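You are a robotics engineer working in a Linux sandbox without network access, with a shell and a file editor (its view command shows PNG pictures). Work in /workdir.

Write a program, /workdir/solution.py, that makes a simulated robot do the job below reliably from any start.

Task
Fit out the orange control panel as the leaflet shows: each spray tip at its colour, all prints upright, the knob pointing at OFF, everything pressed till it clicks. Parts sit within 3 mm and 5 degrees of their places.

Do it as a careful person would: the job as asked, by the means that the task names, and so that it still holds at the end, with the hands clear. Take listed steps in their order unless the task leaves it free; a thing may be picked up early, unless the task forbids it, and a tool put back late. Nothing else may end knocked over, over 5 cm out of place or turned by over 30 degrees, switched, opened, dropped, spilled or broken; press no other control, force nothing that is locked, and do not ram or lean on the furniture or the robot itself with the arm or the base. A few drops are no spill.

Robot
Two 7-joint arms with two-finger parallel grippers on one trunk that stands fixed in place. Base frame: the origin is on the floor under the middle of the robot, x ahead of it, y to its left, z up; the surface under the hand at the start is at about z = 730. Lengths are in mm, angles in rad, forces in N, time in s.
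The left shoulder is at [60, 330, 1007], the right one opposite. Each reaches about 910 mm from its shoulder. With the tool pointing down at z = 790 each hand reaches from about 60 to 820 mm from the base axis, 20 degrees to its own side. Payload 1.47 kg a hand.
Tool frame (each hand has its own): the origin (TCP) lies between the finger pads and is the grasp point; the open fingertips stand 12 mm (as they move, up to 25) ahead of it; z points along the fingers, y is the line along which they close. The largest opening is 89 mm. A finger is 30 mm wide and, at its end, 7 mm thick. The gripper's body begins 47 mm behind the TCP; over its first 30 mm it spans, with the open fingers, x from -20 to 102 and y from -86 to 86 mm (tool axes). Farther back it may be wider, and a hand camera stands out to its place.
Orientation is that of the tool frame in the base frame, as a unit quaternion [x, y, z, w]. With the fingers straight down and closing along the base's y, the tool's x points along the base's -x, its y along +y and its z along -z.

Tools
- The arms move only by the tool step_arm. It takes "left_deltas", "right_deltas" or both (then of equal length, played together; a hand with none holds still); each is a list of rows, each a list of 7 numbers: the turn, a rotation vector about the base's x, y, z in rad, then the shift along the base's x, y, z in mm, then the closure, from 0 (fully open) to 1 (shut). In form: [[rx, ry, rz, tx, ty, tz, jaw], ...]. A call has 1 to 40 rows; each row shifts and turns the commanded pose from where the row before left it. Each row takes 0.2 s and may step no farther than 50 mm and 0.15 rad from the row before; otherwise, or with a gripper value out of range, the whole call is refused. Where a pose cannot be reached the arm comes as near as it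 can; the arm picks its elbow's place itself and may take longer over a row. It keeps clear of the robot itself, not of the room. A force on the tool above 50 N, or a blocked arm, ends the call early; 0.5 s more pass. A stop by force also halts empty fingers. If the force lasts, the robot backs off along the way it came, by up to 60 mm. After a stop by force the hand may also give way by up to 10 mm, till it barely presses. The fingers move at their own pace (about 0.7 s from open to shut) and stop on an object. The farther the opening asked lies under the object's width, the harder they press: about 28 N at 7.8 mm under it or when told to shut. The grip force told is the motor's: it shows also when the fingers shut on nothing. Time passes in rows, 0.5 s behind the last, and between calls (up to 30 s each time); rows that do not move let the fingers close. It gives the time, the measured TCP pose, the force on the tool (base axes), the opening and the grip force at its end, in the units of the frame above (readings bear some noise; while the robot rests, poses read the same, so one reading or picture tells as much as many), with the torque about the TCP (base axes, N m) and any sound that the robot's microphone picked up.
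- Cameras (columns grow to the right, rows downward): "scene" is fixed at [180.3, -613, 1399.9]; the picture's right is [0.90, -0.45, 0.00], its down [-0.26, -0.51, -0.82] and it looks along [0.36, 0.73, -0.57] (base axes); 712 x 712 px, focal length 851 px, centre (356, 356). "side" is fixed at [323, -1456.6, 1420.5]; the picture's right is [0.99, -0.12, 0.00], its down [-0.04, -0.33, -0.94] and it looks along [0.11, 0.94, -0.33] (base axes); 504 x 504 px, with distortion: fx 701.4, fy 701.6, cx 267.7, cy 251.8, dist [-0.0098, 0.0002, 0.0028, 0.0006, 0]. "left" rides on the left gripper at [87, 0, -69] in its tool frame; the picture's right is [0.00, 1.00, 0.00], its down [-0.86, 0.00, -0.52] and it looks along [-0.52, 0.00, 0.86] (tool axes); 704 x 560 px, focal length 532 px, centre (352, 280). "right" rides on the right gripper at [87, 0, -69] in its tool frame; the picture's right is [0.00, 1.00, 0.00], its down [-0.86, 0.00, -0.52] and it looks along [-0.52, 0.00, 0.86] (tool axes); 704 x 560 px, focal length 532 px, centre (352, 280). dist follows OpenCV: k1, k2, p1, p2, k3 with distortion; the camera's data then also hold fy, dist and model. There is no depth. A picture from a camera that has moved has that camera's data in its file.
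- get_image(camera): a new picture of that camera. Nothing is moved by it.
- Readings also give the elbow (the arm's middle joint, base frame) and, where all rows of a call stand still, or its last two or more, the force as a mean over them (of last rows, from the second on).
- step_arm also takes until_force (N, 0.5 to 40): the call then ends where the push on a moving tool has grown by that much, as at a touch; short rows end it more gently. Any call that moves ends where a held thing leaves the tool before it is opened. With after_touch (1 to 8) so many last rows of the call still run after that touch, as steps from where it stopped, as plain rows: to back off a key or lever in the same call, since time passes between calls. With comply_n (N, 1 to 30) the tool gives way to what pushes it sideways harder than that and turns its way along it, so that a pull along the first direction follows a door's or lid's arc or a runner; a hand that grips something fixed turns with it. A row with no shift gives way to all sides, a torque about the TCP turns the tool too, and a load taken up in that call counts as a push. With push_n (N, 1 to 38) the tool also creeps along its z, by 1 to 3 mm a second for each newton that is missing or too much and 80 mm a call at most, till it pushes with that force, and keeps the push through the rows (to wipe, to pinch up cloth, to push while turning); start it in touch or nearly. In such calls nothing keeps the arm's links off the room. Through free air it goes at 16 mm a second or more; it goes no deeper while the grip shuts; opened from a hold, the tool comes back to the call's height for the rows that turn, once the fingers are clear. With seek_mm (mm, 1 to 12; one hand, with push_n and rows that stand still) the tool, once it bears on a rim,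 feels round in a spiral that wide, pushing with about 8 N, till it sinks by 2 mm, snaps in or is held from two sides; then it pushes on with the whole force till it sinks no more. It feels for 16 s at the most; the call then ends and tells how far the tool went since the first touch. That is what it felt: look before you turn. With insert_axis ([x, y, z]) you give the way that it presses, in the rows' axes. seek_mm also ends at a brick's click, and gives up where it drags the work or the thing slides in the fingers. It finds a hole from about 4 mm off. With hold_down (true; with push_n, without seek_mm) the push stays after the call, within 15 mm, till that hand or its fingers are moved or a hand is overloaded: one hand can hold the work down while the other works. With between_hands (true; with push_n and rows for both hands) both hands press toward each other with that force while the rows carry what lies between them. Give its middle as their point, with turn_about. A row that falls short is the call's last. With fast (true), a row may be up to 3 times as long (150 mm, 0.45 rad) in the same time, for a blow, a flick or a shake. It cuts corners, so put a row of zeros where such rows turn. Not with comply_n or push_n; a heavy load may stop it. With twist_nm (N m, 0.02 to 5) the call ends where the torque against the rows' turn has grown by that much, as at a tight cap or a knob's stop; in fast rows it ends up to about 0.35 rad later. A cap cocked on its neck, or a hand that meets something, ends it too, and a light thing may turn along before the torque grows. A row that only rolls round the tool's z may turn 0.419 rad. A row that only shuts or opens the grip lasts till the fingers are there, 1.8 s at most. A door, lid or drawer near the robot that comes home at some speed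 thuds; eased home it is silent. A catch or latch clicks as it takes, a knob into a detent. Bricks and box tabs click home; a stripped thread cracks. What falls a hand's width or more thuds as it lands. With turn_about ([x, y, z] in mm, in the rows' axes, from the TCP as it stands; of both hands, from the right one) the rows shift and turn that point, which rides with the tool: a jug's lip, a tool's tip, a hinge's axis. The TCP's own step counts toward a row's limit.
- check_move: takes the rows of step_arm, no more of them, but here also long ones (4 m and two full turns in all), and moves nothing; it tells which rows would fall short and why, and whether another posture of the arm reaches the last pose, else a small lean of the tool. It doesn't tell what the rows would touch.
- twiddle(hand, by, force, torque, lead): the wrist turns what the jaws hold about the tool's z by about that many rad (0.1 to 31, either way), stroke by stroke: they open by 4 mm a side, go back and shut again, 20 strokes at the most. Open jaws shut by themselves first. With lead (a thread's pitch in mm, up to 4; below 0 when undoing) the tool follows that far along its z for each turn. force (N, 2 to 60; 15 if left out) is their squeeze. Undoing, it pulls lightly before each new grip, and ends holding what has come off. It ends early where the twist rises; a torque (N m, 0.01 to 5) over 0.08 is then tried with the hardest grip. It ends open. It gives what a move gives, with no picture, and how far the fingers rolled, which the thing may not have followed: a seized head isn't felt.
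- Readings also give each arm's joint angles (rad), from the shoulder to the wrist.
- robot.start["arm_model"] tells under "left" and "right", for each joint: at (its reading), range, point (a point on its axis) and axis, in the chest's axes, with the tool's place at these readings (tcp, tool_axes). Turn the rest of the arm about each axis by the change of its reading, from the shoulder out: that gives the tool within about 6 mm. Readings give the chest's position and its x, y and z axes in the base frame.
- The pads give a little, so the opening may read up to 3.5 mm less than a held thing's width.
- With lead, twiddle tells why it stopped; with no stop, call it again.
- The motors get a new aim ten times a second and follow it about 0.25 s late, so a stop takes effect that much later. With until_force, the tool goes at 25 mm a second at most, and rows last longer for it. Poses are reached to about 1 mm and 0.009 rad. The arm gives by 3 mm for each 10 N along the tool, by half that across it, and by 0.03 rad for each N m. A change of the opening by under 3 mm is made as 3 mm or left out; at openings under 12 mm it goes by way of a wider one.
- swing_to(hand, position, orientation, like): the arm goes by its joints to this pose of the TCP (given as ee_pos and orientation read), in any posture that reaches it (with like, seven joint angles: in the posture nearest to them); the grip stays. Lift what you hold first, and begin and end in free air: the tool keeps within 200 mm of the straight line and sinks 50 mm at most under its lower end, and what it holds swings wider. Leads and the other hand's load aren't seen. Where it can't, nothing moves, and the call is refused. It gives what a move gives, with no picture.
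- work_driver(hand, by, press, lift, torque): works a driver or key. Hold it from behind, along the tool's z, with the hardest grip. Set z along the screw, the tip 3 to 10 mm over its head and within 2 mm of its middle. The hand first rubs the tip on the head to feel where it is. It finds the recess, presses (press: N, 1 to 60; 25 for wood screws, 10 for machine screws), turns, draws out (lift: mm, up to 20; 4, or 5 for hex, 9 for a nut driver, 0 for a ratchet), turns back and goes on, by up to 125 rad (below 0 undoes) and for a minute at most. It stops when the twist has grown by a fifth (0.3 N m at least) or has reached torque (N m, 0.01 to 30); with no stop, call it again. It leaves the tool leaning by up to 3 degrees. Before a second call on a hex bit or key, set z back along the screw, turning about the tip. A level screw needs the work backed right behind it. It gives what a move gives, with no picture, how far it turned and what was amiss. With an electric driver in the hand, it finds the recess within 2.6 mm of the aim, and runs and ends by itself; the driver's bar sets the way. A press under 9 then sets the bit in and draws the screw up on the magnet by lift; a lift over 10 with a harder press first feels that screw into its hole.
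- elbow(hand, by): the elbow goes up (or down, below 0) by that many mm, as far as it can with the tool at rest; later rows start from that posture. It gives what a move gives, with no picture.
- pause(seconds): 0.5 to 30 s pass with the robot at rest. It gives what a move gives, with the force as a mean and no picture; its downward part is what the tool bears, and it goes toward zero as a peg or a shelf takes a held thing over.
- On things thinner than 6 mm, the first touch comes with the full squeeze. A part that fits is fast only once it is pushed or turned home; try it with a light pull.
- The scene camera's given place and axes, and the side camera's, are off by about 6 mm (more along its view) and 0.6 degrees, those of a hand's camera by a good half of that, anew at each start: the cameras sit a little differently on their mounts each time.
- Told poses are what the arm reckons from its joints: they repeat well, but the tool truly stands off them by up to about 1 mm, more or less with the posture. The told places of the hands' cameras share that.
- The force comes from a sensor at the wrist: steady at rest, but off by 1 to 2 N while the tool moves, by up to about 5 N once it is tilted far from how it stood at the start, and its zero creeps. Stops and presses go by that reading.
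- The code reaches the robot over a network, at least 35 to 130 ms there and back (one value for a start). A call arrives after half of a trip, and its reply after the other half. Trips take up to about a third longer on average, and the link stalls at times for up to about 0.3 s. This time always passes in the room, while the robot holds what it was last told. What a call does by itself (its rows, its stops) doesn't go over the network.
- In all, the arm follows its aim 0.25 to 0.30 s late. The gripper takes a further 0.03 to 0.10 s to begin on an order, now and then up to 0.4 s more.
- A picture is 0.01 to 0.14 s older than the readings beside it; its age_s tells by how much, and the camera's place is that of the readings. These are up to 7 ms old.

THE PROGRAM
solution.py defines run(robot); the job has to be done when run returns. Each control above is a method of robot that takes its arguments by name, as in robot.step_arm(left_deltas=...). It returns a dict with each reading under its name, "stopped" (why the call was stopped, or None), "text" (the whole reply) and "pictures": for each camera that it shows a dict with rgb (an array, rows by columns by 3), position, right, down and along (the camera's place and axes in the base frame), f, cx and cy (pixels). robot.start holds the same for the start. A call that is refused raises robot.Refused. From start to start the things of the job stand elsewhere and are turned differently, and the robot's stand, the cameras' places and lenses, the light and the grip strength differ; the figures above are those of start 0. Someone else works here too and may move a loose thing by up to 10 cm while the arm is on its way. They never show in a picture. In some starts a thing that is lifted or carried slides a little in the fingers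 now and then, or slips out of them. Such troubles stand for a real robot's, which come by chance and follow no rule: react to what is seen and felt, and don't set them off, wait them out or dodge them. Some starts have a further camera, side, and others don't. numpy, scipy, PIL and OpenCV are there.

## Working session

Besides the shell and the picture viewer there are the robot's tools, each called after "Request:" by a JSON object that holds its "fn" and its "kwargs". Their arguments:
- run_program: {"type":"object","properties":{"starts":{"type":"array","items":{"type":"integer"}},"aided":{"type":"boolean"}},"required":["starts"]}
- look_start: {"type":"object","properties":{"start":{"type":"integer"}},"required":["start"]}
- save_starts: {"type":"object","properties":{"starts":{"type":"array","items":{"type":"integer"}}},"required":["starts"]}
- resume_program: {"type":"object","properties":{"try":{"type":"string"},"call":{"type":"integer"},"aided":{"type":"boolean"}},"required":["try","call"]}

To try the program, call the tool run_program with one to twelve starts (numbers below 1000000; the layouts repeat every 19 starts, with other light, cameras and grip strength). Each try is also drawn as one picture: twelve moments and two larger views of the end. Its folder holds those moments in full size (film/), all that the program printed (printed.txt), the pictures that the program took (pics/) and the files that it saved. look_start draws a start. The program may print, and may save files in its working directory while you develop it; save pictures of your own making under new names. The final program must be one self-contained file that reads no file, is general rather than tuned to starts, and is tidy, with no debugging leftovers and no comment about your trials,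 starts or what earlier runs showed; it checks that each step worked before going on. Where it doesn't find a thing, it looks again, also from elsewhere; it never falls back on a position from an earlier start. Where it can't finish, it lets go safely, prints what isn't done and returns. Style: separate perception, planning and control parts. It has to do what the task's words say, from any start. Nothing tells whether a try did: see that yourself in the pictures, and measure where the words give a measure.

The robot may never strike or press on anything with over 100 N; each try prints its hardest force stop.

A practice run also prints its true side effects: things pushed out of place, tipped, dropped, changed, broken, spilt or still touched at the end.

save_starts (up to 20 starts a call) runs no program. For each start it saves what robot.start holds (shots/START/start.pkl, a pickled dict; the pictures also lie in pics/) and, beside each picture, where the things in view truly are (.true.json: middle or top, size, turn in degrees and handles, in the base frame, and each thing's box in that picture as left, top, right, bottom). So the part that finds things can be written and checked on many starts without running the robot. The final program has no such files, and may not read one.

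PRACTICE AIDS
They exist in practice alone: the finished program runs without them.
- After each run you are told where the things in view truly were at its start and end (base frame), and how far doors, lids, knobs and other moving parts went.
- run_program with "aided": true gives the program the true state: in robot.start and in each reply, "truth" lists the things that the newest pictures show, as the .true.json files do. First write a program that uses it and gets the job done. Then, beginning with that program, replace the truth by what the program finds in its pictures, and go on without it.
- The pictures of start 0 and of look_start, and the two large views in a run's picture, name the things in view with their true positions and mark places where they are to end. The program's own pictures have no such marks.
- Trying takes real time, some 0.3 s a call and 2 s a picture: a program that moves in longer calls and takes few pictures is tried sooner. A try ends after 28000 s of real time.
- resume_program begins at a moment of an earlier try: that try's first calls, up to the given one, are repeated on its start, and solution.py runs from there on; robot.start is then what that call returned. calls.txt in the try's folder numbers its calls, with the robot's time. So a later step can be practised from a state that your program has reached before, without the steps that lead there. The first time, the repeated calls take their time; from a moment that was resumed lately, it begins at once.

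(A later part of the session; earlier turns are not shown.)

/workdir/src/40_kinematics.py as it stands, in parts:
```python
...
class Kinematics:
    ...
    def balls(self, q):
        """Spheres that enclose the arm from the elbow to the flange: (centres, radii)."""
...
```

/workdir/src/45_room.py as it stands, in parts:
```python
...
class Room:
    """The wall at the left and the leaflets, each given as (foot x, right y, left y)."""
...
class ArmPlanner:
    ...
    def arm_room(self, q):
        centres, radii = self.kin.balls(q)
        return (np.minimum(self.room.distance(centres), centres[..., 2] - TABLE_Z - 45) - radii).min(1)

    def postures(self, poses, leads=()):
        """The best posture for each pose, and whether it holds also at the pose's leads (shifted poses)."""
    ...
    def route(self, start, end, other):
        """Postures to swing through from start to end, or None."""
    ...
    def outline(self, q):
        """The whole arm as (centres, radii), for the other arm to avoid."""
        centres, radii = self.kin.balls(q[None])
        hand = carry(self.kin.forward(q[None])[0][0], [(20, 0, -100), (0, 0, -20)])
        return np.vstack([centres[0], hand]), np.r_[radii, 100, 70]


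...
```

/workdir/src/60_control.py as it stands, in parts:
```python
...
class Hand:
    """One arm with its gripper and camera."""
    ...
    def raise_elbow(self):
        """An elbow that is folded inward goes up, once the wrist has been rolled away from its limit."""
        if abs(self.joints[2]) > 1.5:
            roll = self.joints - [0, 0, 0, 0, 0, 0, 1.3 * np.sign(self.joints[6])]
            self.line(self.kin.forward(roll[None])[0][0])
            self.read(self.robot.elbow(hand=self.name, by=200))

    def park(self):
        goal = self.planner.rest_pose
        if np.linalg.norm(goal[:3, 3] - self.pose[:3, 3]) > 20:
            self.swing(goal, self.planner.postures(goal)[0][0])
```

Request:
{"fn": "run_program", "kwargs": {"starts": [0,1,2,3,4,5,6,7,8,9,10,11], "aided": true}}

```text
start 0: the program ran to its end; ended at 128 s after 88 calls; force stops 0; side effects: none; picture: runs/009_start0/film.png
truly, at the start (base frame, mm): control panel middle [620.0, 115.0, 753.0], turned -90.0 degrees; grommet middle [398.0, -16.0, 737.0], turned 142.0 degrees; red spray tip middle [629.0, -85.0, 750.0], turned -90.0 degrees; grommet middle [402.0, 286.0, 737.0], turned -139.0 degrees; yellow spray tip middle [430.0, -126.0, 741.0], turned 36.0 degrees; grommet middle [723.0, 89.0, 737.0], turned -174.0 degrees; green spray tip middle [726.0, -155.0, 741.0], turned -180.0 degrees; grommet middle [402.0, 151.0, 737.0], turned 76.0 degrees; white spray tip middle [528.0, -122.0, 741.0], turned -113.0 degrees; grommet middle [329.0, 312.0, 737.0], turned 113.0 degrees; black spray tip middle [567.0, -153.0, 741.0], turned 63.0 degrees; pressure gauge middle [474.0, 122.0, 743.0], turned 89.0 degrees; hour meter middle [472.0, 13.0, 742.0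], turned 162.0 degrees; blue indicator middle [538.0, 411.0, 741.0], turned 89.0 degrees; rocker unit middle [493.0, 299.0, 744.0], turned 122.0 degrees; soap knob middle [486.0, 201.0, 739.0], turned -45.0 degrees
truly, at the end (base frame, mm): control panel middle [620.0, 115.0, 753.0], turned -90.0 degrees; grommet middle [398.0, -16.0, 737.0], turned 142.0 degrees; red spray tip middle [629.0, -85.0, 750.0], turned -90.0 degrees; grommet middle [402.0, 286.0, 737.0], turned -139.0 degrees; yellow spray tip middle [430.0, -126.0, 741.0], turned 36.0 degrees; grommet middle [723.0, 89.0, 737.0], turned -174.0 degrees; green spray tip middle [726.0, -155.0, 741.0], turned -180.0 degrees; grommet middle [402.0, 151.0, 737.0], turned 76.0 degrees; white spray tip middle [528.0, -122.0, 741.0], turned -113.0 degrees; grommet middle [329.0, 312.0, 737.0], turned 113.0 degrees; black spray tip middle [567.0, -153.0, 741.0], turned 63.0 degrees; pressure gauge middle [474.0, 122.0, 743.0], turned 89.0 degrees; hour meter middle [472.0, 13.0, 742.0], turned 162.0 degrees; blue indicator middle [538.0, 411.0, 741.0], turned 89.0 degrees; rocker unit middle [493.0, 299.0, 744.0], turned 122.0 degrees; soap knob middle [486.0, 201.0, 739.0], turned -45.0 degrees

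start 1: the program ran to its end; ended at 127 s after 88 calls; force stops 0; side effects: none; picture: runs/009_start1/film.png
truly, at the start (base frame, mm): control panel middle [601.0, 176.0, 753.0], turned -97.0 degrees; grommet middle [631.0, 401.0, 737.0], turned -16.0 degrees; red spray tip middle [629.0, -35.0, 750.0], turned -90.0 degrees; grommet middle [802.0, 393.0, 737.0], turned 55.0 degrees; yellow spray tip middle [315.0, 46.0, 741.0], turned -83.0 degrees; grommet middle [457.0, 457.0, 737.0], turned -33.0 degrees; green spray tip middle [673.0, -35.0, 750.0], turned -90.0 degrees; grommet middle [422.0, 402.0, 737.0], turned -82.0 degrees; white spray tip middle [408.0, -35.0, 741.0], turned -135.0 degrees; grommet middle [694.0, 443.0, 737.0], turned -144.0 degrees; black spray tip middle [521.0, 1.0, 741.0], turned 173.0 degrees; pressure gauge middle [450.0, 151.0, 743.0], turned 135.0 degrees; hour meter middle [443.0, 320.0, 742.0], turned 140.0 degrees; blue indicator middle [627.0, 447.0, 741.0], turned 179.0 degrees; rocker unit middle [577.0, 408.0, 744.0], turned -52.0 degrees; soap knob middle [405.0, 241.0, 739.0], turned -117.0 degrees
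truly, at the end (base frame, mm): control panel middle [601.0, 176.0, 753.0], turned -97.0 degrees; grommet middle [631.0, 401.0, 737.0], turned -16.0 degrees; red spray tip middle [629.0, -35.0, 750.0], turned -90.0 degrees; yellow spray tip middle [315.0, 46.0, 741.0], turned -83.0 degrees; grommet middle [457.0, 457.0, 737.0], turned -33.0 degrees; green spray tip middle [673.0, -35.0, 750.0], turned -90.0 degrees; grommet middle [422.0, 402.0, 737.0], turned -82.0 degrees; white spray tip middle [408.0, -35.0, 741.0], turned -135.0 degrees; grommet middle [694.0, 443.0, 737.0], turned -144.0 degrees; black spray tip middle [521.0, 1.0, 741.0], turned 173.0 degrees; pressure gauge middle [450.0, 151.0, 743.0], turned 135.0 degrees; hour meter middle [443.0, 320.0, 742.0], turned 140.0 degrees; blue indicator middle [627.0, 447.0, 741.0], turned 179.0 degrees; rocker unit middle [577.0, 408.0, 744.0], turned -52.0 degrees; soap knob middle [405.0, 241.0, 739.0], turned -117.0 degrees; new piston middle [545.0, -215.0, 752.0], turned -90.0 degrees

start 2: the program ran to its end; ended at 128 s after 85 calls; force stops 0; side effects: none; picture: runs/009_start2/film.png
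truly, at the start (base frame, mm): control panel middle [682.0, 100.0, 753.0], turned 84.0 degrees; grommet middle [705.0, 376.0, 737.0], turned -121.0 degrees; red spray tip middle [741.0, -131.0, 741.0], turned -146.0 degrees; grommet middle [328.0, 234.0, 737.0], turned 133.0 degrees; yellow spray tip middle [486.0, -27.0, 741.0], turned -179.0 degrees; grommet middle [792.0, 430.0, 737.0], turned 32.0 degrees; green spray tip middle [814.0, -126.0, 741.0], turned 29.0 degrees; grommet middle [523.0, 366.0, 737.0], turned 118.0 degrees; white spray tip middle [591.0, -85.0, 750.0], turned -90.0 degrees; grommet middle [588.0, 311.0, 737.0], turned 14.0 degrees; black spray tip middle [635.0, -85.0, 750.0], turned -90.0 degrees; pressure gauge middle [540.0, 118.0, 743.0], turned -103.0 degrees; hour meter middle [423.0, -47.0, 742.0], turned 8.0 degrees; blue indicator middle [547.0, 218.0, 741.0], turned 170.0 degrees; rocker unit middle [449.0, 165.0, 744.0], turned -64.0 degrees; soap knob middle [487.0, 35.0, 739.0], turned 18.0 degrees
truly, at the end (base frame, mm): control panel middle [682.0, 100.0, 753.0], turned 84.0 degrees; grommet middle [705.0, 376.0, 737.0], turned -121.0 degrees; red spray tip middle [741.0, -131.0, 741.0], turned -146.0 degrees; grommet middle [328.0, 234.0, 737.0], turned 133.0 degrees; yellow spray tip middle [486.0, -27.0, 741.0], turned -179.0 degrees; grommet middle [792.0, 430.0, 737.0], turned 32.0 degrees; green spray tip middle [814.0, -126.0, 741.0], turned 29.0 degrees; grommet middle [523.0, 366.0, 737.0], turned 118.0 degrees; white spray tip middle [591.0, -85.0, 750.0], turned -90.0 degrees; grommet middle [588.0, 311.0, 737.0], turned 14.0 degrees; black spray tip middle [635.0, -85.0, 750.0], turned -90.0 degrees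; pressure gauge middle [540.0, 118.0, 743.0], turned -103.0 degrees; hour meter middle [423.0, -47.0, 742.0], turned 8.0 degrees; blue indicator middle [547.0, 218.0, 741.0], turned 170.0 degrees; rocker unit middle [449.0, 165.0, 744.0], turned -64.0 degrees; soap knob middle [487.0, 35.0, 739.0], turned 18.0 degrees

start 3: the program ran to its end; ended at 128 s after 88 calls; force stops 0; side effects: none; picture: runs/009_start3/film.png
truly, at the start (base frame, mm): control panel middle [615.0, 102.0, 753.0], turned -88.0 degrees; grommet middle [727.0, 199.0, 737.0], turned 136.0 degrees; red spray tip middle [629.0, -85.0, 750.0], turned -90.0 degrees; grommet middle [384.0, -23.0, 737.0], turned 97.0 degrees; yellow spray tip middle [324.0, 59.0, 741.0], turned -132.0 degrees; grommet middle [729.0, 21.0, 737.0], turned -124.0 degrees; green spray tip middle [750.0, -119.0, 741.0], turned 69.0 degrees; grommet middle [533.0, 409.0, 737.0], turned 50.0 degrees; white spray tip middle [541.0, -85.0, 750.0], turned -90.0 degrees; grommet middle [495.0, 80.0, 737.0], turned -60.0 degrees; black spray tip middle [487.0, -124.0, 741.0], turned 111.0 degrees; pressure gauge middle [469.0, 17.0, 743.0], turned 7.0 degrees; hour meter middle [483.0, 249.0, 742.0], turned -27.0 degrees; blue indicator middle [384.0, 316.0, 741.0], turned -136.0 degrees; rocker unit middle [595.0, 305.0, 744.0], turned -87.0 degrees; soap knob middle [480.0, 183.0, 739.0], turned 97.0 degrees
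truly, at the end (base frame, mm): control panel middle [615.0, 102.0, 753.0], turned -88.0 degrees; grommet middle [727.0, 199.0, 737.0], turned 136.0 degrees; red spray tip middle [629.0, -85.0, 750.0], turned -90.0 degrees; grommet middle [384.0, -23.0, 737.0], turned 97.0 degrees; yellow spray tip middle [324.0, 59.0, 741.0], turned -132.0 degrees; grommet middle [729.0, 21.0, 737.0], turned -124.0 degrees; green spray tip middle [750.0, -119.0, 741.0], turned 69.0 degrees; grommet middle [533.0, 409.0, 737.0], turned 50.0 degrees; white spray tip middle [541.0, -85.0, 750.0], turned -90.0 degrees; grommet middle [495.0, 80.0, 737.0], turned -60.0 degrees; black spray tip middle [487.0, -124.0, 741.0], turned 111.0 degrees; pressure gauge middle [469.0, 17.0, 743.0], turned 7.0 degrees; hour meter middle [483.0, 249.0, 742.0], turned -27.0 degrees; blue indicator middle [384.0, 316.0, 741.0], turned -136.0 degrees; rocker unit middle [595.0, 305.0, 744.0], turned -87.0 degrees; soap knob middle [480.0, 183.0, 739.0], turned 97.0 degrees

start 4: the program ran to its end; ended at 134 s after 88 calls; force stops 0; side effects: none; picture: runs/009_start4/film.png
truly, at the start (base frame, mm): control panel middle [670.0, 165.0, 753.0], turned -90.0 degrees; grommet middle [363.0, 358.0, 737.0], turned 42.0 degrees; red spray tip middle [679.0, -35.0, 750.0], turned -90.0 degrees; grommet middle [469.0, 127.0, 737.0], turned 46.0 degrees; yellow spray tip middle [547.0, 28.0, 741.0], turned 90.0 degrees; grommet middle [695.0, 394.0, 737.0], turned 38.0 degrees; green spray tip middle [771.0, 122.0, 741.0], turned 165.0 degrees; grommet middle [780.0, 289.0, 737.0], turned -113.0 degrees; white spray tip middle [491.0, -117.0, 741.0], turned 171.0 degrees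; grommet middle [605.0, 442.0, 737.0], turned 129.0 degrees; black spray tip middle [635.0, -35.0, 750.0], turned -90.0 degrees; pressure gauge middle [447.0, 278.0, 743.0], turned -86.0 degrees; hour meter middle [535.0, 114.0, 742.0], turned -46.0 degrees; blue indicator middle [518.0, 303.0, 741.0], turned 113.0 degrees; rocker unit middle [781.0, 228.0, 744.0], turned 143.0 degrees; soap knob middle [437.0, 54.0, 739.0], turned 46.0 degrees
truly, at the end (base frame, mm): control panel middle [670.0, 165.0, 753.0], turned -90.0 degrees; grommet middle [363.0, 358.0, 737.0], turned 42.0 degrees; red spray tip middle [679.0, -35.0, 750.0], turned -90.0 degrees; grommet middle [469.0, 127.0, 737.0], turned 46.0 degrees; yellow spray tip middle [547.0, 28.0, 741.0], turned 90.0 degrees; grommet middle [695.0, 394.0, 737.0], turned 38.0 degrees; green spray tip middle [771.0, 122.0, 741.0], turned 165.0 degrees; grommet middle [780.0, 289.0, 737.0], turned -113.0 degrees; white spray tip middle [491.0, -117.0, 741.0], turned 171.0 degrees; grommet middle [605.0, 442.0, 737.0], turned 129.0 degrees; black spray tip middle [635.0, -35.0, 750.0], turned -90.0 degrees; pressure gauge middle [447.0, 278.0, 743.0], turned -86.0 degrees; hour meter middle [535.0, 114.0, 742.0], turned -46.0 degrees; blue indicator middle [518.0, 303.0, 741.0], turned 113.0 degrees; rocker unit middle [781.0, 228.0, 744.0], turned 143.0 degrees; soap knob middle [437.0, 54.0, 739.0], turned 46.0 degrees

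start 5: the program ran to its end; ended at 129 s after 80 calls; force stops 0; side effects: none; picture: runs/009_start5/film.png
truly, at the start (base frame, mm): control panel middle [728.0, 112.0, 753.0], turned -87.0 degrees; grommet middle [747.0, 336.0, 737.0], turned 72.0 degrees; red spray tip middle [679.0, -85.0, 750.0], turned -90.0 degrees; grommet middle [486.0, 374.0, 737.0], turned -165.0 degrees; yellow spray tip middle [379.0, -83.0, 741.0], turned 167.0 degrees; grommet middle [782.0, 384.0, 737.0], turned 178.0 degrees; green spray tip middle [772.0, -110.0, 741.0], turned 113.0 degrees; grommet middle [644.0, 392.0, 737.0], turned 25.0 degrees; white spray tip middle [588.0, -49.0, 741.0], turned -81.0 degrees; grommet middle [477.0, 130.0, 737.0], turned 72.0 degrees; black spray tip middle [635.0, -85.0, 750.0], turned -90.0 degrees; pressure gauge middle [595.0, 302.0, 743.0], turned 116.0 degrees; hour meter middle [578.0, 30.0, 742.0], turned 36.0 degrees; blue indicator middle [434.0, 329.0, 741.0], turned 77.0 degrees; rocker unit middle [471.0, -29.0, 744.0], turned 14.0 degrees; soap knob middle [588.0, 218.0, 739.0], turned 146.0 degrees
truly, at the end (base frame, mm): control panel middle [728.0, 112.0, 753.0], turned -87.0 degrees; grommet middle [747.0, 336.0, 737.0], turned 72.0 degrees; red spray tip middle [679.0, -85.0, 750.0], turned -90.0 degrees; grommet middle [486.0, 374.0, 737.0], turned -165.0 degrees; yellow spray tip middle [379.0, -83.0, 741.0], turned 167.0 degrees; grommet middle [782.0, 384.0, 737.0], turned 178.0 degrees; green spray tip middle [772.0, -110.0, 741.0], turned 113.0 degrees; grommet middle [644.0, 392.0, 737.0], turned 25.0 degrees; white spray tip middle [588.0, -49.0, 741.0], turned -81.0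 degrees; grommet middle [477.0, 130.0, 737.0], turned 72.0 degrees; black spray tip middle [635.0, -85.0, 750.0], turned -90.0 degrees; pressure gauge middle [595.0, 302.0, 743.0], turned 116.0 degrees; hour meter middle [578.0, 30.0, 742.0], turned 36.0 degrees; blue indicator middle [434.0, 329.0, 741.0], turned 77.0 degrees; rocker unit middle [471.0, -29.0, 744.0], turned 14.0 degrees; soap knob middle [588.0, 218.0, 739.0], turned 146.0 degrees

start 6: the program ran to its end; ended at 137 s after 88 calls; force stops 0; side effects: none; picture: runs/009_start6/film.png
truly, at the start (base frame, mm): control panel middle [633.0, 123.0, 753.0], turned -91.0 degrees; grommet middle [620.0, 393.0, 737.0], turned -154.0 degrees; red spray tip middle [629.0, -85.0, 750.0], turned -90.0 degrees; grommet middle [414.0, 334.0, 737.0], turned 15.0 degrees; yellow spray tip middle [482.0, -195.0, 741.0], turned 5.0 degrees; grommet middle [526.0, 366.0, 737.0], turned -111.0 degrees; green spray tip middle [744.0, -82.0, 741.0], turned -179.0 degrees; grommet middle [517.0, 440.0, 737.0], turned 123.0 degrees; white spray tip middle [422.0, -93.0, 741.0], turned -149.0 degrees; grommet middle [387.0, 251.0, 737.0], turned -62.0 degrees; black spray tip middle [592.0, -120.0, 741.0], turned 101.0 degrees; pressure gauge middle [495.0, 62.0, 743.0], turned 40.0 degrees; hour meter middle [477.0, -22.0, 742.0], turned -6.0 degrees; blue indicator middle [748.0, 124.0, 741.0], turned -150.0 degrees; rocker unit middle [423.0, 33.0, 744.0], turned 93.0 degrees; soap knob middle [469.0, 228.0, 739.0], turned 16.0 degrees
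truly, at the end (base frame, mm): control panel middle [633.0, 123.0, 753.0], turned -91.0 degrees; grommet middle [620.0, 393.0, 737.0], turned -154.0 degrees; red spray tip middle [629.0, -85.0, 750.0], turned -90.0 degrees; grommet middle [414.0, 334.0, 737.0], turned 15.0 degrees; yellow spray tip middle [482.0, -195.0, 741.0], turned 5.0 degrees; grommet middle [526.0, 366.0, 737.0], turned -111.0 degrees; green spray tip middle [744.0, -82.0, 741.0], turned -179.0 degrees; grommet middle [517.0, 440.0, 737.0], turned 123.0 degrees; white spray tip middle [422.0, -93.0, 741.0], turned -149.0 degrees; grommet middle [387.0, 251.0, 737.0], turned -62.0 degrees; black spray tip middle [592.0, -120.0, 741.0], turned 101.0 degrees; pressure gauge middle [495.0, 62.0, 743.0], turned 40.0 degrees; hour meter middle [477.0, -22.0, 742.0], turned -6.0 degrees; blue indicator middle [748.0, 124.0, 741.0], turned -150.0 degrees; rocker unit middle [423.0, 33.0, 744.0], turned 93.0 degrees; soap knob middle [469.0, 228.0, 739.0], turned 16.0 degrees

start 7: the program ran to its end; ended at 127 s after 88 calls; force stops 0; side effects: none; picture: runs/009_start7/film.png
truly, at the start (base frame, mm): control panel middle [620.0, 238.0, 753.0], turned -88.0 degrees; grommet middle [447.0, 154.0, 737.0], turned 150.0 degrees; red spray tip middle [629.0, 15.0, 750.0], turned -90.0 degrees; grommet middle [740.0, 261.0, 737.0], turned -51.0 degrees; yellow spray tip middle [366.0, 44.0, 741.0], turned -155.0 degrees; grommet middle [559.0, 439.0, 737.0], turned -60.0 degrees; green spray tip middle [756.0, 56.0, 741.0], turned 136.0 degrees; grommet middle [327.0, 333.0, 737.0], turned -165.0 degrees; white spray tip middle [501.0, -80.0, 741.0], turned -127.0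 degrees; grommet middle [657.0, 541.0, 737.0], turned -103.0 degrees; black spray tip middle [585.0, 15.0, 750.0], turned -90.0 degrees; pressure gauge middle [455.0, 248.0, 743.0], turned -18.0 degrees; hour meter middle [441.0, -53.0, 742.0], turned -109.0 degrees; blue indicator middle [432.0, 489.0, 741.0], turned -60.0 degrees; rocker unit middle [732.0, 133.0, 744.0], turned 1.0 degrees; soap knob middle [384.0, 285.0, 739.0], turned 14.0 degrees
truly, at the end (base frame, mm): control panel middle [620.0, 238.0, 753.0], turned -88.0 degrees; grommet middle [447.0, 154.0, 737.0], turned 150.0 degrees; red spray tip middle [629.0, 15.0, 750.0], turned -90.0 degrees; grommet middle [740.0, 261.0, 737.0], turned -51.0 degrees; yellow spray tip middle [366.0, 44.0, 741.0], turned -155.0 degrees; grommet middle [559.0, 439.0, 737.0], turned -60.0 degrees; green spray tip middle [756.0, 56.0, 741.0], turned 136.0 degrees; grommet middle [327.0, 333.0, 737.0], turned -165.0 degrees; white spray tip middle [501.0, -80.0, 741.0], turned -127.0 degrees; grommet middle [657.0, 541.0, 737.0], turned -103.0 degrees; black spray tip middle [585.0, 15.0, 750.0], turned -90.0 degrees; pressure gauge middle [455.0, 248.0, 743.0], turned -18.0 degrees; hour meter middle [441.0, -53.0, 742.0], turned -109.0 degrees; blue indicator middle [432.0, 489.0, 741.0], turned -60.0 degrees; rocker unit middle [732.0, 133.0, 744.0], turned 1.0 degrees; soap knob middle [384.0, 285.0, 739.0], turned 14.0 degrees

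start 8: the program ran to its end; ended at 134 s after 88 calls; force stops 0; side effects: none; picture: runs/009_start8/film.png
truly, at the start (base frame, mm): control panel middle [672.0, 151.0, 753.0], turned -90.0 degrees; grommet middle [685.0, 439.0, 737.0], turned -88.0 degrees; red spray tip middle [679.0, -35.0, 750.0], turned -90.0 degrees; grommet middle [661.0, 376.0, 737.0], turned 74.0 degrees; yellow spray tip middle [471.0, -137.0, 741.0], turned 53.0 degrees; grommet middle [559.0, 298.0, 737.0], turned 48.0 degrees; green spray tip middle [835.0, -51.0, 741.0], turned 23.0 degrees; grommet middle [780.0, 293.0, 737.0], turned -53.0 degrees; white spray tip middle [514.0, 6.0, 741.0], turned -20.0 degrees; grommet middle [779.0, 404.0, 737.0], turned -7.0 degrees; black spray tip middle [635.0, -35.0, 750.0], turned -90.0 degrees; pressure gauge middle [366.0, 22.0, 743.0], turned -6.0 degrees; hour meter middle [404.0, 320.0, 742.0], turned -72.0 degrees; blue indicator middle [608.0, 492.0, 741.0], turned 57.0 degrees; rocker unit middle [783.0, 167.0, 744.0], turned 14.0 degrees; soap knob middle [535.0, 210.0, 739.0], turned 57.0 degrees
truly, at the end (base frame, mm): control panel middle [672.0, 151.0, 753.0], turned -90.0 degrees; grommet middle [685.0, 439.0, 737.0], turned -88.0 degrees; red spray tip middle [679.0, -35.0, 750.0], turned -90.0 degrees; grommet middle [661.0, 376.0, 737.0], turned 74.0 degrees; yellow spray tip middle [471.0, -137.0, 741.0], turned 53.0 degrees; grommet middle [559.0, 298.0, 737.0], turned 48.0 degrees; green spray tip middle [835.0, -51.0, 741.0], turned 23.0 degrees; grommet middle [780.0, 293.0, 737.0], turned -53.0 degrees; white spray tip middle [514.0, 6.0, 741.0], turned -20.0 degrees; grommet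 middle [779.0, 404.0, 737.0], turned -7.0 degrees; black spray tip middle [635.0, -35.0, 750.0], turned -90.0 degrees; pressure gauge middle [366.0, 22.0, 743.0], turned -6.0 degrees; hour meter middle [404.0, 320.0, 742.0], turned -72.0 degrees; blue indicator middle [608.0, 492.0, 741.0], turned 57.0 degrees; rocker unit middle [783.0, 167.0, 744.0], turned 14.0 degrees; soap knob middle [535.0, 210.0, 739.0], turned 57.0 degrees

start 9: the program ran to its end; ended at 136 s after 88 calls; force stops 0; side effects: none; picture: runs/009_start9/film.png
truly, at the start (base frame, mm): control panel middle [663.0, 128.0, 753.0], turned -87.0 degrees; grommet middle [520.0, -11.0, 737.0], turned 77.0 degrees; red spray tip middle [684.0, -117.0, 741.0], turned -73.0 degrees; grommet middle [773.0, 257.0, 737.0], turned 2.0 degrees; yellow spray tip middle [415.0, 2.0, 741.0], turned 2.0 degrees; grommet middle [533.0, 110.0, 737.0], turned 118.0 degrees; green spray tip middle [780.0, -11.0, 741.0], turned 8.0 degrees; grommet middle [688.0, 325.0, 737.0], turned 164.0 degrees; white spray tip middle [590.0, -123.0, 741.0], turned 42.0 degrees; grommet middle [530.0, 317.0, 737.0], turned -139.0 degrees; black spray tip middle [633.0, -118.0, 741.0], turned -21.0 degrees; pressure gauge middle [421.0, -67.0, 743.0], turned -53.0 degrees; hour meter middle [435.0, 69.0, 742.0], turned 123.0 degrees; blue indicator middle [377.0, 302.0, 741.0], turned -180.0 degrees; rocker unit middle [435.0, 264.0, 744.0], turned -74.0 degrees; soap knob middle [526.0, 228.0, 739.0], turned -119.0 degrees
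truly, at the end (base frame, mm): control panel middle [663.0, 128.0, 753.0], turned -87.0 degrees; grommet middle [520.0, -11.0, 737.0], turned 77.0 degrees; red spray tip middle [684.0, -117.0, 741.0], turned -73.0 degrees; grommet middle [773.0, 257.0, 737.0], turned 2.0 degrees; yellow spray tip middle [415.0, 2.0, 741.0], turned 2.0 degrees; grommet middle [533.0, 110.0, 737.0], turned 118.0 degrees; green spray tip middle [780.0, -11.0, 741.0], turned 8.0 degrees; grommet middle [688.0, 325.0, 737.0], turned 164.0 degrees; white spray tip middle [590.0, -123.0, 741.0], turned 42.0 degrees; grommet middle [530.0, 317.0, 737.0], turned -139.0 degrees; black spray tip middle [633.0, -118.0, 741.0], turned -21.0 degrees; pressure gauge middle [421.0, -67.0, 743.0], turned -53.0 degrees; hour meter middle [435.0, 69.0, 742.0], turned 123.0 degrees; blue indicator middle [377.0, 302.0, 741.0], turned -180.0 degrees; rocker unit middle [435.0, 264.0, 744.0], turned -74.0 degrees; soap knob middle [526.0, 228.0, 739.0], turned -119.0 degrees

start 10: the program ran to its end; ended at 136 s after 88 calls; force stops 0; side effects: none; picture: runs/009_start10/film.png
truly, at the start (base frame, mm): control panel middle [590.0, 143.0, 753.0], turned -85.0 degrees; grommet middle [397.0, 206.0, 737.0], turned 129.0 degrees; red spray tip middle [629.0, -85.0, 750.0], turned -90.0 degrees; grommet middle [733.0, 267.0, 737.0], turned 121.0 degrees; yellow spray tip middle [466.0, 64.0, 741.0], turned 39.0 degrees; grommet middle [452.0, 123.0, 737.0], turned 60.0 degrees; green spray tip middle [747.0, -124.0, 741.0], turned -16.0 degrees; grommet middle [671.0, 383.0, 737.0], turned -170.0 degrees; white spray tip middle [515.0, -52.0, 741.0], turned -169.0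 degrees; grommet middle [581.0, 451.0, 737.0], turned 53.0 degrees; black spray tip middle [685.0, -157.0, 741.0], turned 11.0 degrees; pressure gauge middle [427.0, -127.0, 743.0], turned 161.0 degrees; hour meter middle [464.0, 217.0, 742.0], turned -65.0 degrees; blue indicator middle [698.0, 429.0, 741.0], turned 10.0 degrees; rocker unit middle [495.0, 416.0, 744.0], turned -170.0 degrees; soap knob middle [416.0, -16.0, 739.0], turned -68.0 degrees
truly, at the end (base frame, mm): control panel middle [590.0, 143.0, 753.0], turned -85.0 degrees; grommet middle [397.0, 206.0, 737.0], turned 129.0 degrees; red spray tip middle [629.0, -85.0, 750.0], turned -90.0 degrees; grommet middle [733.0, 267.0, 737.0], turned 121.0 degrees; yellow spray tip middle [466.0, 64.0, 741.0], turned 39.0 degrees; grommet middle [452.0, 123.0, 737.0], turned 60.0 degrees; green spray tip middle [747.0, -124.0, 741.0], turned -16.0 degrees; grommet middle [671.0, 383.0, 737.0], turned -170.0 degrees; white spray tip middle [515.0, -52.0, 741.0], turned -169.0 degrees; grommet middle [581.0, 451.0, 737.0], turned 53.0 degrees; black spray tip middle [685.0, -157.0, 741.0], turned 11.0 degrees; pressure gauge middle [427.0, -127.0, 743.0], turned 161.0 degrees; hour meter middle [464.0, 217.0, 742.0], turned -65.0 degrees; blue indicator middle [698.0, 429.0, 741.0], turned 10.0 degrees; rocker unit middle [495.0, 416.0, 744.0], turned -170.0 degrees; soap knob middle [416.0, -16.0, 739.0], turned -68.0 degrees

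start 11: the program ran to its end; ended at 130 s after 88 calls; force stops 0; side effects: none; picture: runs/009_start11/film.png
truly, at the start (base frame, mm): control panel middle [626.0, 132.0, 753.0], turned -93.0 degrees; grommet middle [457.0, 296.0, 737.0], turned 156.0 degrees; red spray tip middle [629.0, -85.0, 750.0], turned -90.0 degrees; grommet middle [742.0, 120.0, 737.0], turned -168.0 degrees; yellow spray tip middle [436.0, -145.0, 741.0], turned 24.0 degrees; grommet middle [386.0, 132.0, 737.0], turned 72.0 degrees; green spray tip middle [744.0, -127.0, 741.0], turned 133.0 degrees; grommet middle [346.0, 185.0, 737.0], turned -124.0 degrees; white spray tip middle [467.0, -10.0, 741.0], turned -172.0 degrees; grommet middle [671.0, 333.0, 737.0], turned -125.0 degrees; black spray tip middle [582.0, -54.0, 741.0], turned -23.0 degrees; pressure gauge middle [446.0, 58.0, 743.0], turned -66.0 degrees; hour meter middle [373.0, -3.0, 742.0], turned -86.0 degrees; blue indicator middle [550.0, 322.0, 741.0], turned 171.0 degrees; rocker unit middle [745.0, 42.0, 744.0], turned -112.0 degrees; soap knob middle [459.0, 143.0, 739.0], turned 99.0 degrees
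truly, at the end (base frame, mm): control panel middle [626.0, 132.0, 753.0], turned -93.0 degrees; grommet middle [457.0, 296.0, 737.0], turned 156.0 degrees; red spray tip middle [629.0, -85.0, 750.0], turned -90.0 degrees; grommet middle [742.0, 120.0, 737.0], turned -168.0 degrees; yellow spray tip middle [436.0, -145.0, 741.0], turned 24.0 degrees; grommet middle [386.0, 132.0, 737.0], turned 72.0 degrees; green spray tip middle [744.0, -127.0, 741.0], turned 133.0 degrees; grommet middle [346.0, 185.0, 737.0], turned -124.0 degrees; white spray tip middle [467.0, -10.0, 741.0], turned -172.0 degrees; grommet middle [671.0, 333.0, 737.0], turned -125.0 degrees; black spray tip middle [582.0, -54.0, 741.0], turned -23.0 degrees; pressure gauge middle [446.0, 58.0, 743.0], turned -66.0 degrees; hour meter middle [373.0, -3.0, 742.0], turned -86.0 degrees; blue indicator middle [550.0, 322.0, 741.0], turned 171.0 degrees; rocker unit middle [745.0, 42.0, 744.0], turned -112.0 degrees; soap knob middle [459.0, 143.0, 739.0], turned 99.0 degrees
```

Request:
{"fn": "run_program", "kwargs": {"starts": [12,13,14,16,17,18], "aided": true}}

```text
start 12: the program ran to its end; ended at 133 s after 88 calls; force stops 0; side effects: none; picture: runs/010_start12/film.png
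truly, at the start (base frame, mm): control panel middle [636.0, 190.0, 753.0], turned -89.0 degrees; grommet middle [706.0, 491.0, 737.0], turned 127.0 degrees; red spray tip middle [679.0, -35.0, 750.0], turned -90.0 degrees; grommet middle [468.0, 152.0, 737.0], turned -115.0 degrees; yellow spray tip middle [556.0, 2.0, 741.0], turned 74.0 degrees; grommet middle [694.0, 408.0, 737.0], turned -82.0 degrees; green spray tip middle [764.0, -37.0, 742.0], turned -4.0 degrees; grommet middle [784.0, 265.0, 737.0], turned -112.0 degrees; white spray tip middle [591.0, -35.0, 750.0], turned -90.0 degrees; grommet middle [527.0, 283.0, 737.0], turned 17.0 degrees; black spray tip middle [607.0, -90.0, 741.0], turned -48.0 degrees; pressure gauge middle [445.0, -46.0, 743.0], turned 38.0 degrees; hour meter middle [440.0, 64.0, 742.0], turned 131.0 degrees; blue indicator middle [746.0, 363.0, 741.0], turned -45.0 degrees; rocker unit middle [631.0, 439.0, 744.0], turned 76.0 degrees; soap knob middle [510.0, 85.0, 739.0], turned -160.0 degrees
truly, at the end (base frame, mm): control panel middle [636.0, 190.0, 753.0], turned -89.0 degrees; grommet middle [706.0, 491.0, 737.0], turned 127.0 degrees; red spray tip middle [679.0, -35.0, 750.0], turned -90.0 degrees; grommet middle [468.0, 152.0, 737.0], turned -115.0 degrees; yellow spray tip middle [556.0, 2.0, 741.0], turned 74.0 degrees; grommet middle [694.0, 408.0, 737.0], turned -82.0 degrees; green spray tip middle [764.0, -37.0, 742.0], turned -4.0 degrees; grommet middle [784.0, 265.0, 737.0], turned -112.0 degrees; white spray tip middle [591.0, -35.0, 750.0], turned -90.0 degrees; grommet middle [527.0, 283.0, 737.0], turned 17.0 degrees; black spray tip middle [607.0, -90.0, 741.0], turned -48.0 degrees; pressure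 gauge middle [445.0, -46.0, 743.0], turned 38.0 degrees; hour meter middle [440.0, 64.0, 742.0], turned 131.0 degrees; blue indicator middle [746.0, 363.0, 741.0], turned -45.0 degrees; rocker unit middle [631.0, 439.0, 744.0], turned 76.0 degrees; soap knob middle [510.0, 85.0, 739.0], turned -160.0 degrees

start 13: the program ran to its end; ended at 129 s after 88 calls; force stops 0; side effects: none; picture: runs/010_start13/film.png
truly, at the start (base frame, mm): control panel middle [612.0, 186.0, 753.0], turned -88.0 degrees; grommet middle [307.0, 305.0, 737.0], turned -43.0 degrees; red spray tip middle [636.0, -73.0, 741.0], turned -67.0 degrees; grommet middle [586.0, 390.0, 737.0], turned 50.0 degrees; yellow spray tip middle [333.0, 55.0, 741.0], turned 60.0 degrees; grommet middle [744.0, 131.0, 737.0], turned 132.0 degrees; green spray tip middle [745.0, -105.0, 741.0], turned 0.0 degrees; grommet middle [725.0, 234.0, 737.0], turned -117.0 degrees; white spray tip middle [478.0, -120.0, 741.0], turned -127.0 degrees; grommet middle [488.0, 332.0, 737.0], turned -168.0 degrees; black spray tip middle [566.0, -94.0, 741.0], turned -58.0 degrees; pressure gauge middle [367.0, 130.0, 743.0], turned 27.0 degrees; hour meter middle [494.0, 18.0, 742.0], turned 12.0 degrees; blue indicator middle [434.0, 92.0, 741.0], turned -55.0 degrees; rocker unit middle [741.0, 76.0, 744.0], turned -175.0 degrees; soap knob middle [495.0, 180.0, 739.0], turned 6.0 degrees
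truly, at the end (base frame, mm): control panel middle [612.0, 186.0, 753.0], turned -88.0 degrees; grommet middle [307.0, 305.0, 737.0], turned -43.0 degrees; red spray tip middle [636.0, -73.0, 741.0], turned -67.0 degrees; grommet middle [586.0, 390.0, 737.0], turned 50.0 degrees; yellow spray tip middle [333.0, 55.0, 741.0], turned 60.0 degrees; grommet middle [744.0, 131.0, 737.0], turned 132.0 degrees; green spray tip middle [745.0, -105.0, 741.0], turned 0.0 degrees; grommet middle [725.0, 234.0, 737.0], turned -117.0 degrees; white spray tip middle [478.0, -120.0, 741.0], turned -127.0 degrees; grommet middle [488.0, 332.0, 737.0], turned -168.0 degrees; black spray tip middle [566.0, -94.0, 741.0], turned -58.0 degrees; pressure gauge middle [367.0, 130.0, 743.0], turned 27.0 degrees; hour meter middle [494.0, 18.0, 742.0], turned 12.0 degrees; blue indicator middle [434.0, 92.0, 741.0], turned -55.0 degrees; rocker unit middle [741.0, 76.0, 744.0], turned -175.0 degrees; soap knob middle [495.0, 180.0, 739.0], turned 6.0 degrees

start 14: the program ran to its end; ended at 135 s after 88 calls; force stops 0; side effects: none; picture: runs/010_start14/film.png
truly, at the start (base frame, mm): control panel middle [628.0, 115.0, 753.0], turned -89.0 degrees; grommet middle [542.0, 341.0, 737.0], turned 3.0 degrees; red spray tip middle [692.0, -122.0, 741.0], turned -31.0 degrees; grommet middle [699.0, 428.0, 737.0], turned -142.0 degrees; yellow spray tip middle [497.0, -85.0, 750.0], turned -90.0 degrees; grommet middle [565.0, 398.0, 737.0], turned -169.0 degrees; green spray tip middle [742.0, -34.0, 741.0], turned 147.0 degrees; grommet middle [425.0, 316.0, 737.0], turned 21.0 degrees; white spray tip middle [466.0, -156.0, 741.0], turned 176.0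 degrees; grommet middle [658.0, 319.0, 737.0], turned -180.0 degrees; black spray tip middle [585.0, -85.0, 750.0], turned -90.0 degrees; pressure gauge middle [439.0, 110.0, 743.0], turned -153.0 degrees; hour meter middle [307.0, -17.0, 742.0], turned -122.0 degrees; blue indicator middle [407.0, 229.0, 741.0], turned 90.0 degrees; rocker unit middle [737.0, 132.0, 744.0], turned 119.0 degrees; soap knob middle [488.0, -5.0, 739.0], turned -27.0 degrees
truly, at the end (base frame, mm): control panel middle [628.0, 115.0, 753.0], turned -89.0 degrees; grommet middle [542.0, 341.0, 737.0], turned 3.0 degrees; red spray tip middle [692.0, -122.0, 741.0], turned -31.0 degrees; grommet middle [699.0, 428.0, 737.0], turned -142.0 degrees; yellow spray tip middle [497.0, -85.0, 750.0], turned -90.0 degrees; grommet middle [565.0, 398.0, 737.0], turned -169.0 degrees; green spray tip middle [742.0, -34.0, 741.0], turned 147.0 degrees; grommet middle [425.0, 316.0, 737.0], turned 21.0 degrees; white spray tip middle [466.0, -156.0, 741.0], turned 176.0 degrees; grommet middle [658.0, 319.0, 737.0], turned -180.0 degrees; black spray tip middle [585.0, -85.0, 750.0], turned -90.0 degrees; pressure gauge middle [439.0, 110.0, 743.0], turned -153.0 degrees; hour meter middle [307.0, -17.0, 742.0], turned -122.0 degrees; blue indicator middle [407.0, 229.0, 741.0], turned 90.0 degrees; rocker unit middle [737.0, 132.0, 744.0], turned 119.0 degrees; soap knob middle [488.0, -5.0, 739.0], turned -27.0 degrees

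start 16: the program crashed; ended at 12 s after 4 calls; force stops 0; side effects: none; picture: runs/010_start16/film.png
truly, at the start (base frame, mm): control panel middle [668.0, 108.0, 753.0], turned -82.0 degrees; grommet middle [522.0, 391.0, 737.0], turned 63.0 degrees; red spray tip middle [629.0, -85.0, 750.0], turned -90.0 degrees; grommet middle [490.0, 119.0, 737.0], turned -122.0 degrees; yellow spray tip middle [497.0, -85.0, 750.0], turned -90.0 degrees; grommet middle [654.0, 355.0, 737.0], turned -127.0 degrees; green spray tip middle [673.0, -85.0, 750.0], turned -90.0 degrees; grommet middle [539.0, 311.0, 737.0], turned 142.0 degrees; white spray tip middle [541.0, -85.0, 750.0], turned -90.0 degrees; grommet middle [716.0, 305.0, 737.0], turned 144.0 degrees; black spray tip middle [585.0, -85.0, 750.0], turned -90.0 degrees; pressure gauge middle [410.0, 125.0, 743.0], turned 51.0 degrees; hour meter middle [715.0, -142.0, 742.0], turned 123.0 degrees; blue indicator middle [595.0, 343.0, 741.0], turned 50.0 degrees; rocker unit middle [344.0, 20.0, 744.0], turned -6.0 degrees; soap knob middle [474.0, 332.0, 739.0], turned -137.0 degrees
truly, at the end (base frame, mm): control panel middle [668.0, 108.0, 753.0], turned -82.0 degrees; grommet middle [522.0, 391.0, 737.0], turned 63.0 degrees; red spray tip middle [629.0, -85.0, 750.0], turned -90.0 degrees; grommet middle [490.0, 119.0, 737.0], turned -122.0 degrees; yellow spray tip middle [497.0, -85.0, 750.0], turned -90.0 degrees; grommet middle [654.0, 355.0, 737.0], turned -127.0 degrees; green spray tip middle [673.0, -85.0, 750.0], turned -90.0 degrees; grommet middle [539.0, 311.0, 737.0], turned 142.0 degrees; white spray tip middle [541.0, -85.0, 750.0], turned -90.0 degrees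; grommet middle [716.0, 305.0, 737.0], turned 144.0 degrees; black spray tip middle [585.0, -85.0, 750.0], turned -90.0 degrees; pressure gauge middle [410.0, 125.0, 743.0], turned 51.0 degrees; hour meter middle [715.0, -142.0, 742.0], turned 123.0 degrees; blue indicator middle [595.0, 343.0, 741.0], turned 50.0 degrees; rocker unit middle [344.0, 20.0, 744.0], turned -6.0 degrees; soap knob middle [474.0, 332.0, 739.0], turned -137.0 degrees
Traceback (most recent call last):
  File "solution.py", line 461, in run
    R.park(); L.raise_elbow(); L.park()
                               ~~~~~~^^
  File "solution.py", line 434, in park
    self.swing(goal, self.planner.postures(goal)[0][0])
    ~~~~~~~~~~^^^^^^^^^^^^^^^^^^^^^^^^^^^^^^^^^^^^^^^^^
  File "solution.py", line 422, in swing
    raise Setback(f"the {self.name} arm was stopped: {self.stopped}")
<run_path>.Setback: the left arm was stopped: stopped (left hand): the arm was blocked (forearm on something outside); the commanded pose is now the measured one

start 17: the program ran to its end; ended at 124 s after 88 calls; force stops 0; side effects: none; picture: runs/010_start17/film.png
truly, at the start (base frame, mm): control panel middle [624.0, 155.0, 753.0], turned -91.0 degrees; grommet middle [672.0, 478.0, 737.0], turned -24.0 degrees; red spray tip middle [630.0, -77.0, 741.0], turned -97.0 degrees; grommet middle [294.0, 309.0, 737.0], turned -94.0 degrees; yellow spray tip middle [351.0, 14.0, 741.0], turned 96.0 degrees; grommet middle [612.0, 376.0, 737.0], turned -30.0 degrees; green spray tip middle [691.0, -99.0, 741.0], turned -51.0 degrees; grommet middle [676.0, 423.0, 737.0], turned -137.0 degrees; white spray tip middle [541.0, -35.0, 750.0], turned -90.0 degrees; grommet middle [711.0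, 368.0, 737.0], turned -120.0 degrees; black spray tip middle [585.0, -35.0, 750.0], turned -90.0 degrees; pressure gauge middle [418.0, 73.0, 743.0], turned 35.0 degrees; hour meter middle [369.0, 206.0, 742.0], turned -62.0 degrees; blue indicator middle [494.0, 359.0, 741.0], turned -169.0 degrees; rocker unit middle [418.0, 284.0, 744.0], turned 148.0 degrees; soap knob middle [496.0, 75.0, 739.0], turned 25.0 degrees
truly, at the end (base frame, mm): control panel middle [624.0, 155.0, 753.0], turned -91.0 degrees; grommet middle [672.0, 478.0, 737.0], turned -24.0 degrees; red spray tip middle [630.0, -77.0, 741.0], turned -97.0 degrees; grommet middle [294.0, 309.0, 737.0], turned -94.0 degrees; yellow spray tip middle [351.0, 14.0, 741.0], turned 96.0 degrees; grommet middle [612.0, 376.0, 737.0], turned -30.0 degrees; green spray tip middle [691.0, -99.0, 741.0], turned -51.0 degrees; grommet middle [676.0, 423.0, 737.0], turned -137.0 degrees; white spray tip middle [541.0, -35.0, 750.0], turned -90.0 degrees; grommet middle [711.0, 368.0, 737.0], turned -120.0 degrees; black spray tip middle [585.0, -35.0, 750.0], turned -90.0 degrees; pressure gauge middle [418.0, 73.0, 743.0], turned 35.0 degrees; hour meter middle [369.0, 206.0, 742.0], turned -62.0 degrees; blue indicator middle [494.0, 359.0, 741.0], turned -169.0 degrees; rocker unit middle [418.0, 284.0, 744.0], turned 148.0 degrees; soap knob middle [496.0, 75.0, 739.0], turned 25.0 degrees

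start 18: the program ran to its end; ended at 132 s after 88 calls; force stops 0; side effects: none; picture: runs/010_start18/film.png
truly, at the start (base frame, mm): control panel middle [649.0, 122.0, 753.0], turned -75.0 degrees; grommet middle [442.0, 78.0, 737.0], turned 166.0 degrees; red spray tip middle [646.0, -126.0, 741.0], turned -111.0 degrees; grommet middle [618.0, 381.0, 737.0], turned -48.0 degrees; yellow spray tip middle [323.0, -106.0, 741.0], turned -29.0 degrees; grommet middle [411.0, 168.0, 737.0], turned 35.0 degrees; green spray tip middle [750.0, -131.0, 741.0], turned 163.0 degrees; grommet middle [522.0, 327.0, 737.0], turned 96.0 degrees; white spray tip middle [541.0, -85.0, 750.0], turned -90.0 degrees; grommet middle [408.0, 283.0, 737.0], turned -71.0 degrees; black spray tip middle [591.0, -117.0, 741.0], turned 173.0 degrees; pressure gauge middle [283.0, 211.0, 743.0], turned -102.0 degrees; hour meter middle [522.0, -141.0, 742.0], turned 118.0 degrees; blue indicator middle [370.0, 105.0, 741.0], turned -111.0 degrees; rocker unit middle [426.0, -23.0, 744.0], turned 34.0 degrees; soap knob middle [490.0, 131.0, 739.0], turned -114.0 degrees
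truly, at the end (base frame, mm): control panel middle [649.0, 122.0, 753.0], turned -75.0 degrees; grommet middle [442.0, 78.0, 737.0], turned 166.0 degrees; red spray tip middle [646.0, -126.0, 741.0], turned -111.0 degrees; grommet middle [618.0, 381.0, 737.0], turned -48.0 degrees; yellow spray tip middle [323.0, -106.0, 741.0], turned -29.0 degrees; grommet middle [411.0, 168.0, 737.0], turned 35.0 degrees; green spray tip middle [750.0, -131.0, 741.0], turned 163.0 degrees; grommet middle [522.0, 327.0, 737.0], turned 96.0 degrees; white spray tip middle [541.0, -85.0, 750.0], turned -90.0 degrees; grommet middle [408.0, 283.0, 737.0], turned -71.0 degrees; black spray tip middle [591.0, -117.0, 741.0], turned 173.0 degrees; pressure gauge middle [283.0, 211.0, 743.0], turned -102.0 degrees; hour meter middle [522.0, -141.0, 742.0], turned 118.0 degrees; blue indicator middle [370.0, 105.0, 741.0], turned -111.0 degrees; rocker unit middle [426.0, -23.0, 744.0], turned 34.0 degrees; soap knob middle [490.0, 131.0, 739.0], turned -114.0 degrees
```

```bash
cd /workdir; cat runs/010_start16/calls.txt | cut -c1-400; ls runs/010_start16 runs/010_start16/film; head -8 runs/008_start15/calls.txt | cut -c1-400
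```

```text
1 5.3 s swing_to
2 8.4 s step_arm
3 10.1 s elbow
4 12.3 s swing_to
runs/010_start16:
calls.txt
film
film.png
pics
printed.txt
solution.py

runs/010_start16/film:
00_0s.png
01_0s.png
02_5s.png
03_5s.png
04_5s.png
05_5s.png
06_12s.png
07_12s.png
08_12s.png
09_12s.png
10_12s.png
11_12s.png
1 5.6 s swing_to
2 8.6 s step_arm
3 10.9 s elbow
4 15.3 s swing_to
5 16.9 s swing_to
6 18.9 s swing_to
7 19.9 s step_arm
8 19.9 s get_image
```

View /workdir/runs/010_start16/film.png

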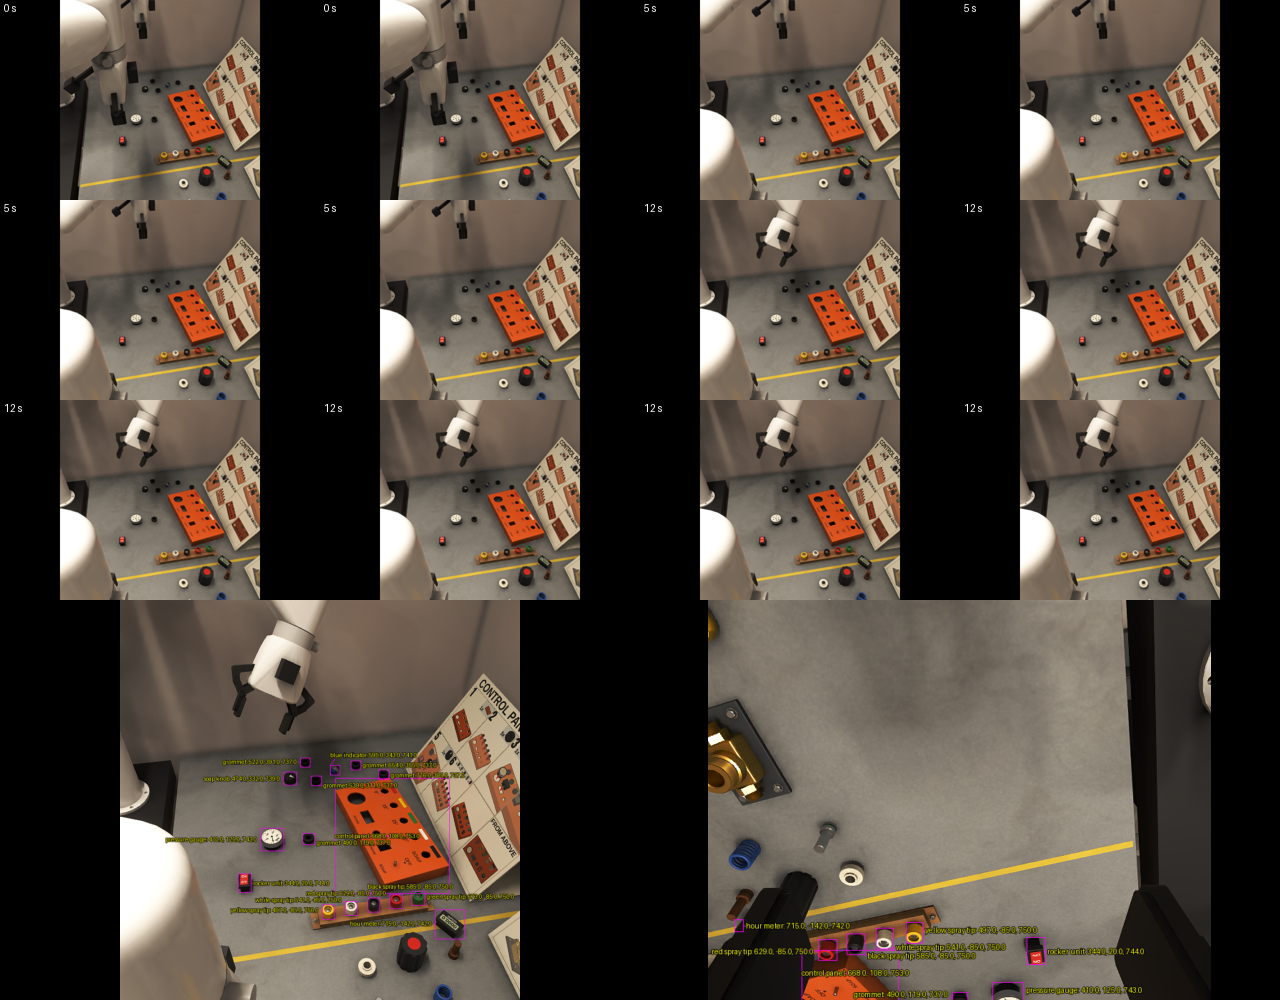

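```bash
cd /workdir; cat > dev/t16.py <<'EOF'
LEAFLET_LEAN=0.52; LEAFLET_HEIGHT=275
def run(robot):
    np.set_printoptions(precision=2,suppress=True,linewidth=160)
    room=Room()
    L=Hand(robot,'left',room); R=Hand(robot,'right',room); L.other=R;R.other=L
    R.park(); L.raise_elbow(); print(L.joints, L.text[:500])
    qe=L.planner.postures(L.planner.rest_pose)[0][0]
    r=L.planner.route(L.joints,qe,R.planner.outline(R.joints)); print(np.array(r))
    q=np.linspace(L.joints,r[0],8); print(L.planner.arm_room(q))
    try: L.park()
    except Setback as e: print(e)
    print(L.joints,L.planner.arm_room(L.joints[None]),L.kin.balls(L.joints[None]), L.text[:400])
EOF
cat src/10_geometry.py src/40_kinematics.py src/45_room.py src/60_control.py dev/t16.py > solution.py
```

```text
(no output)
```

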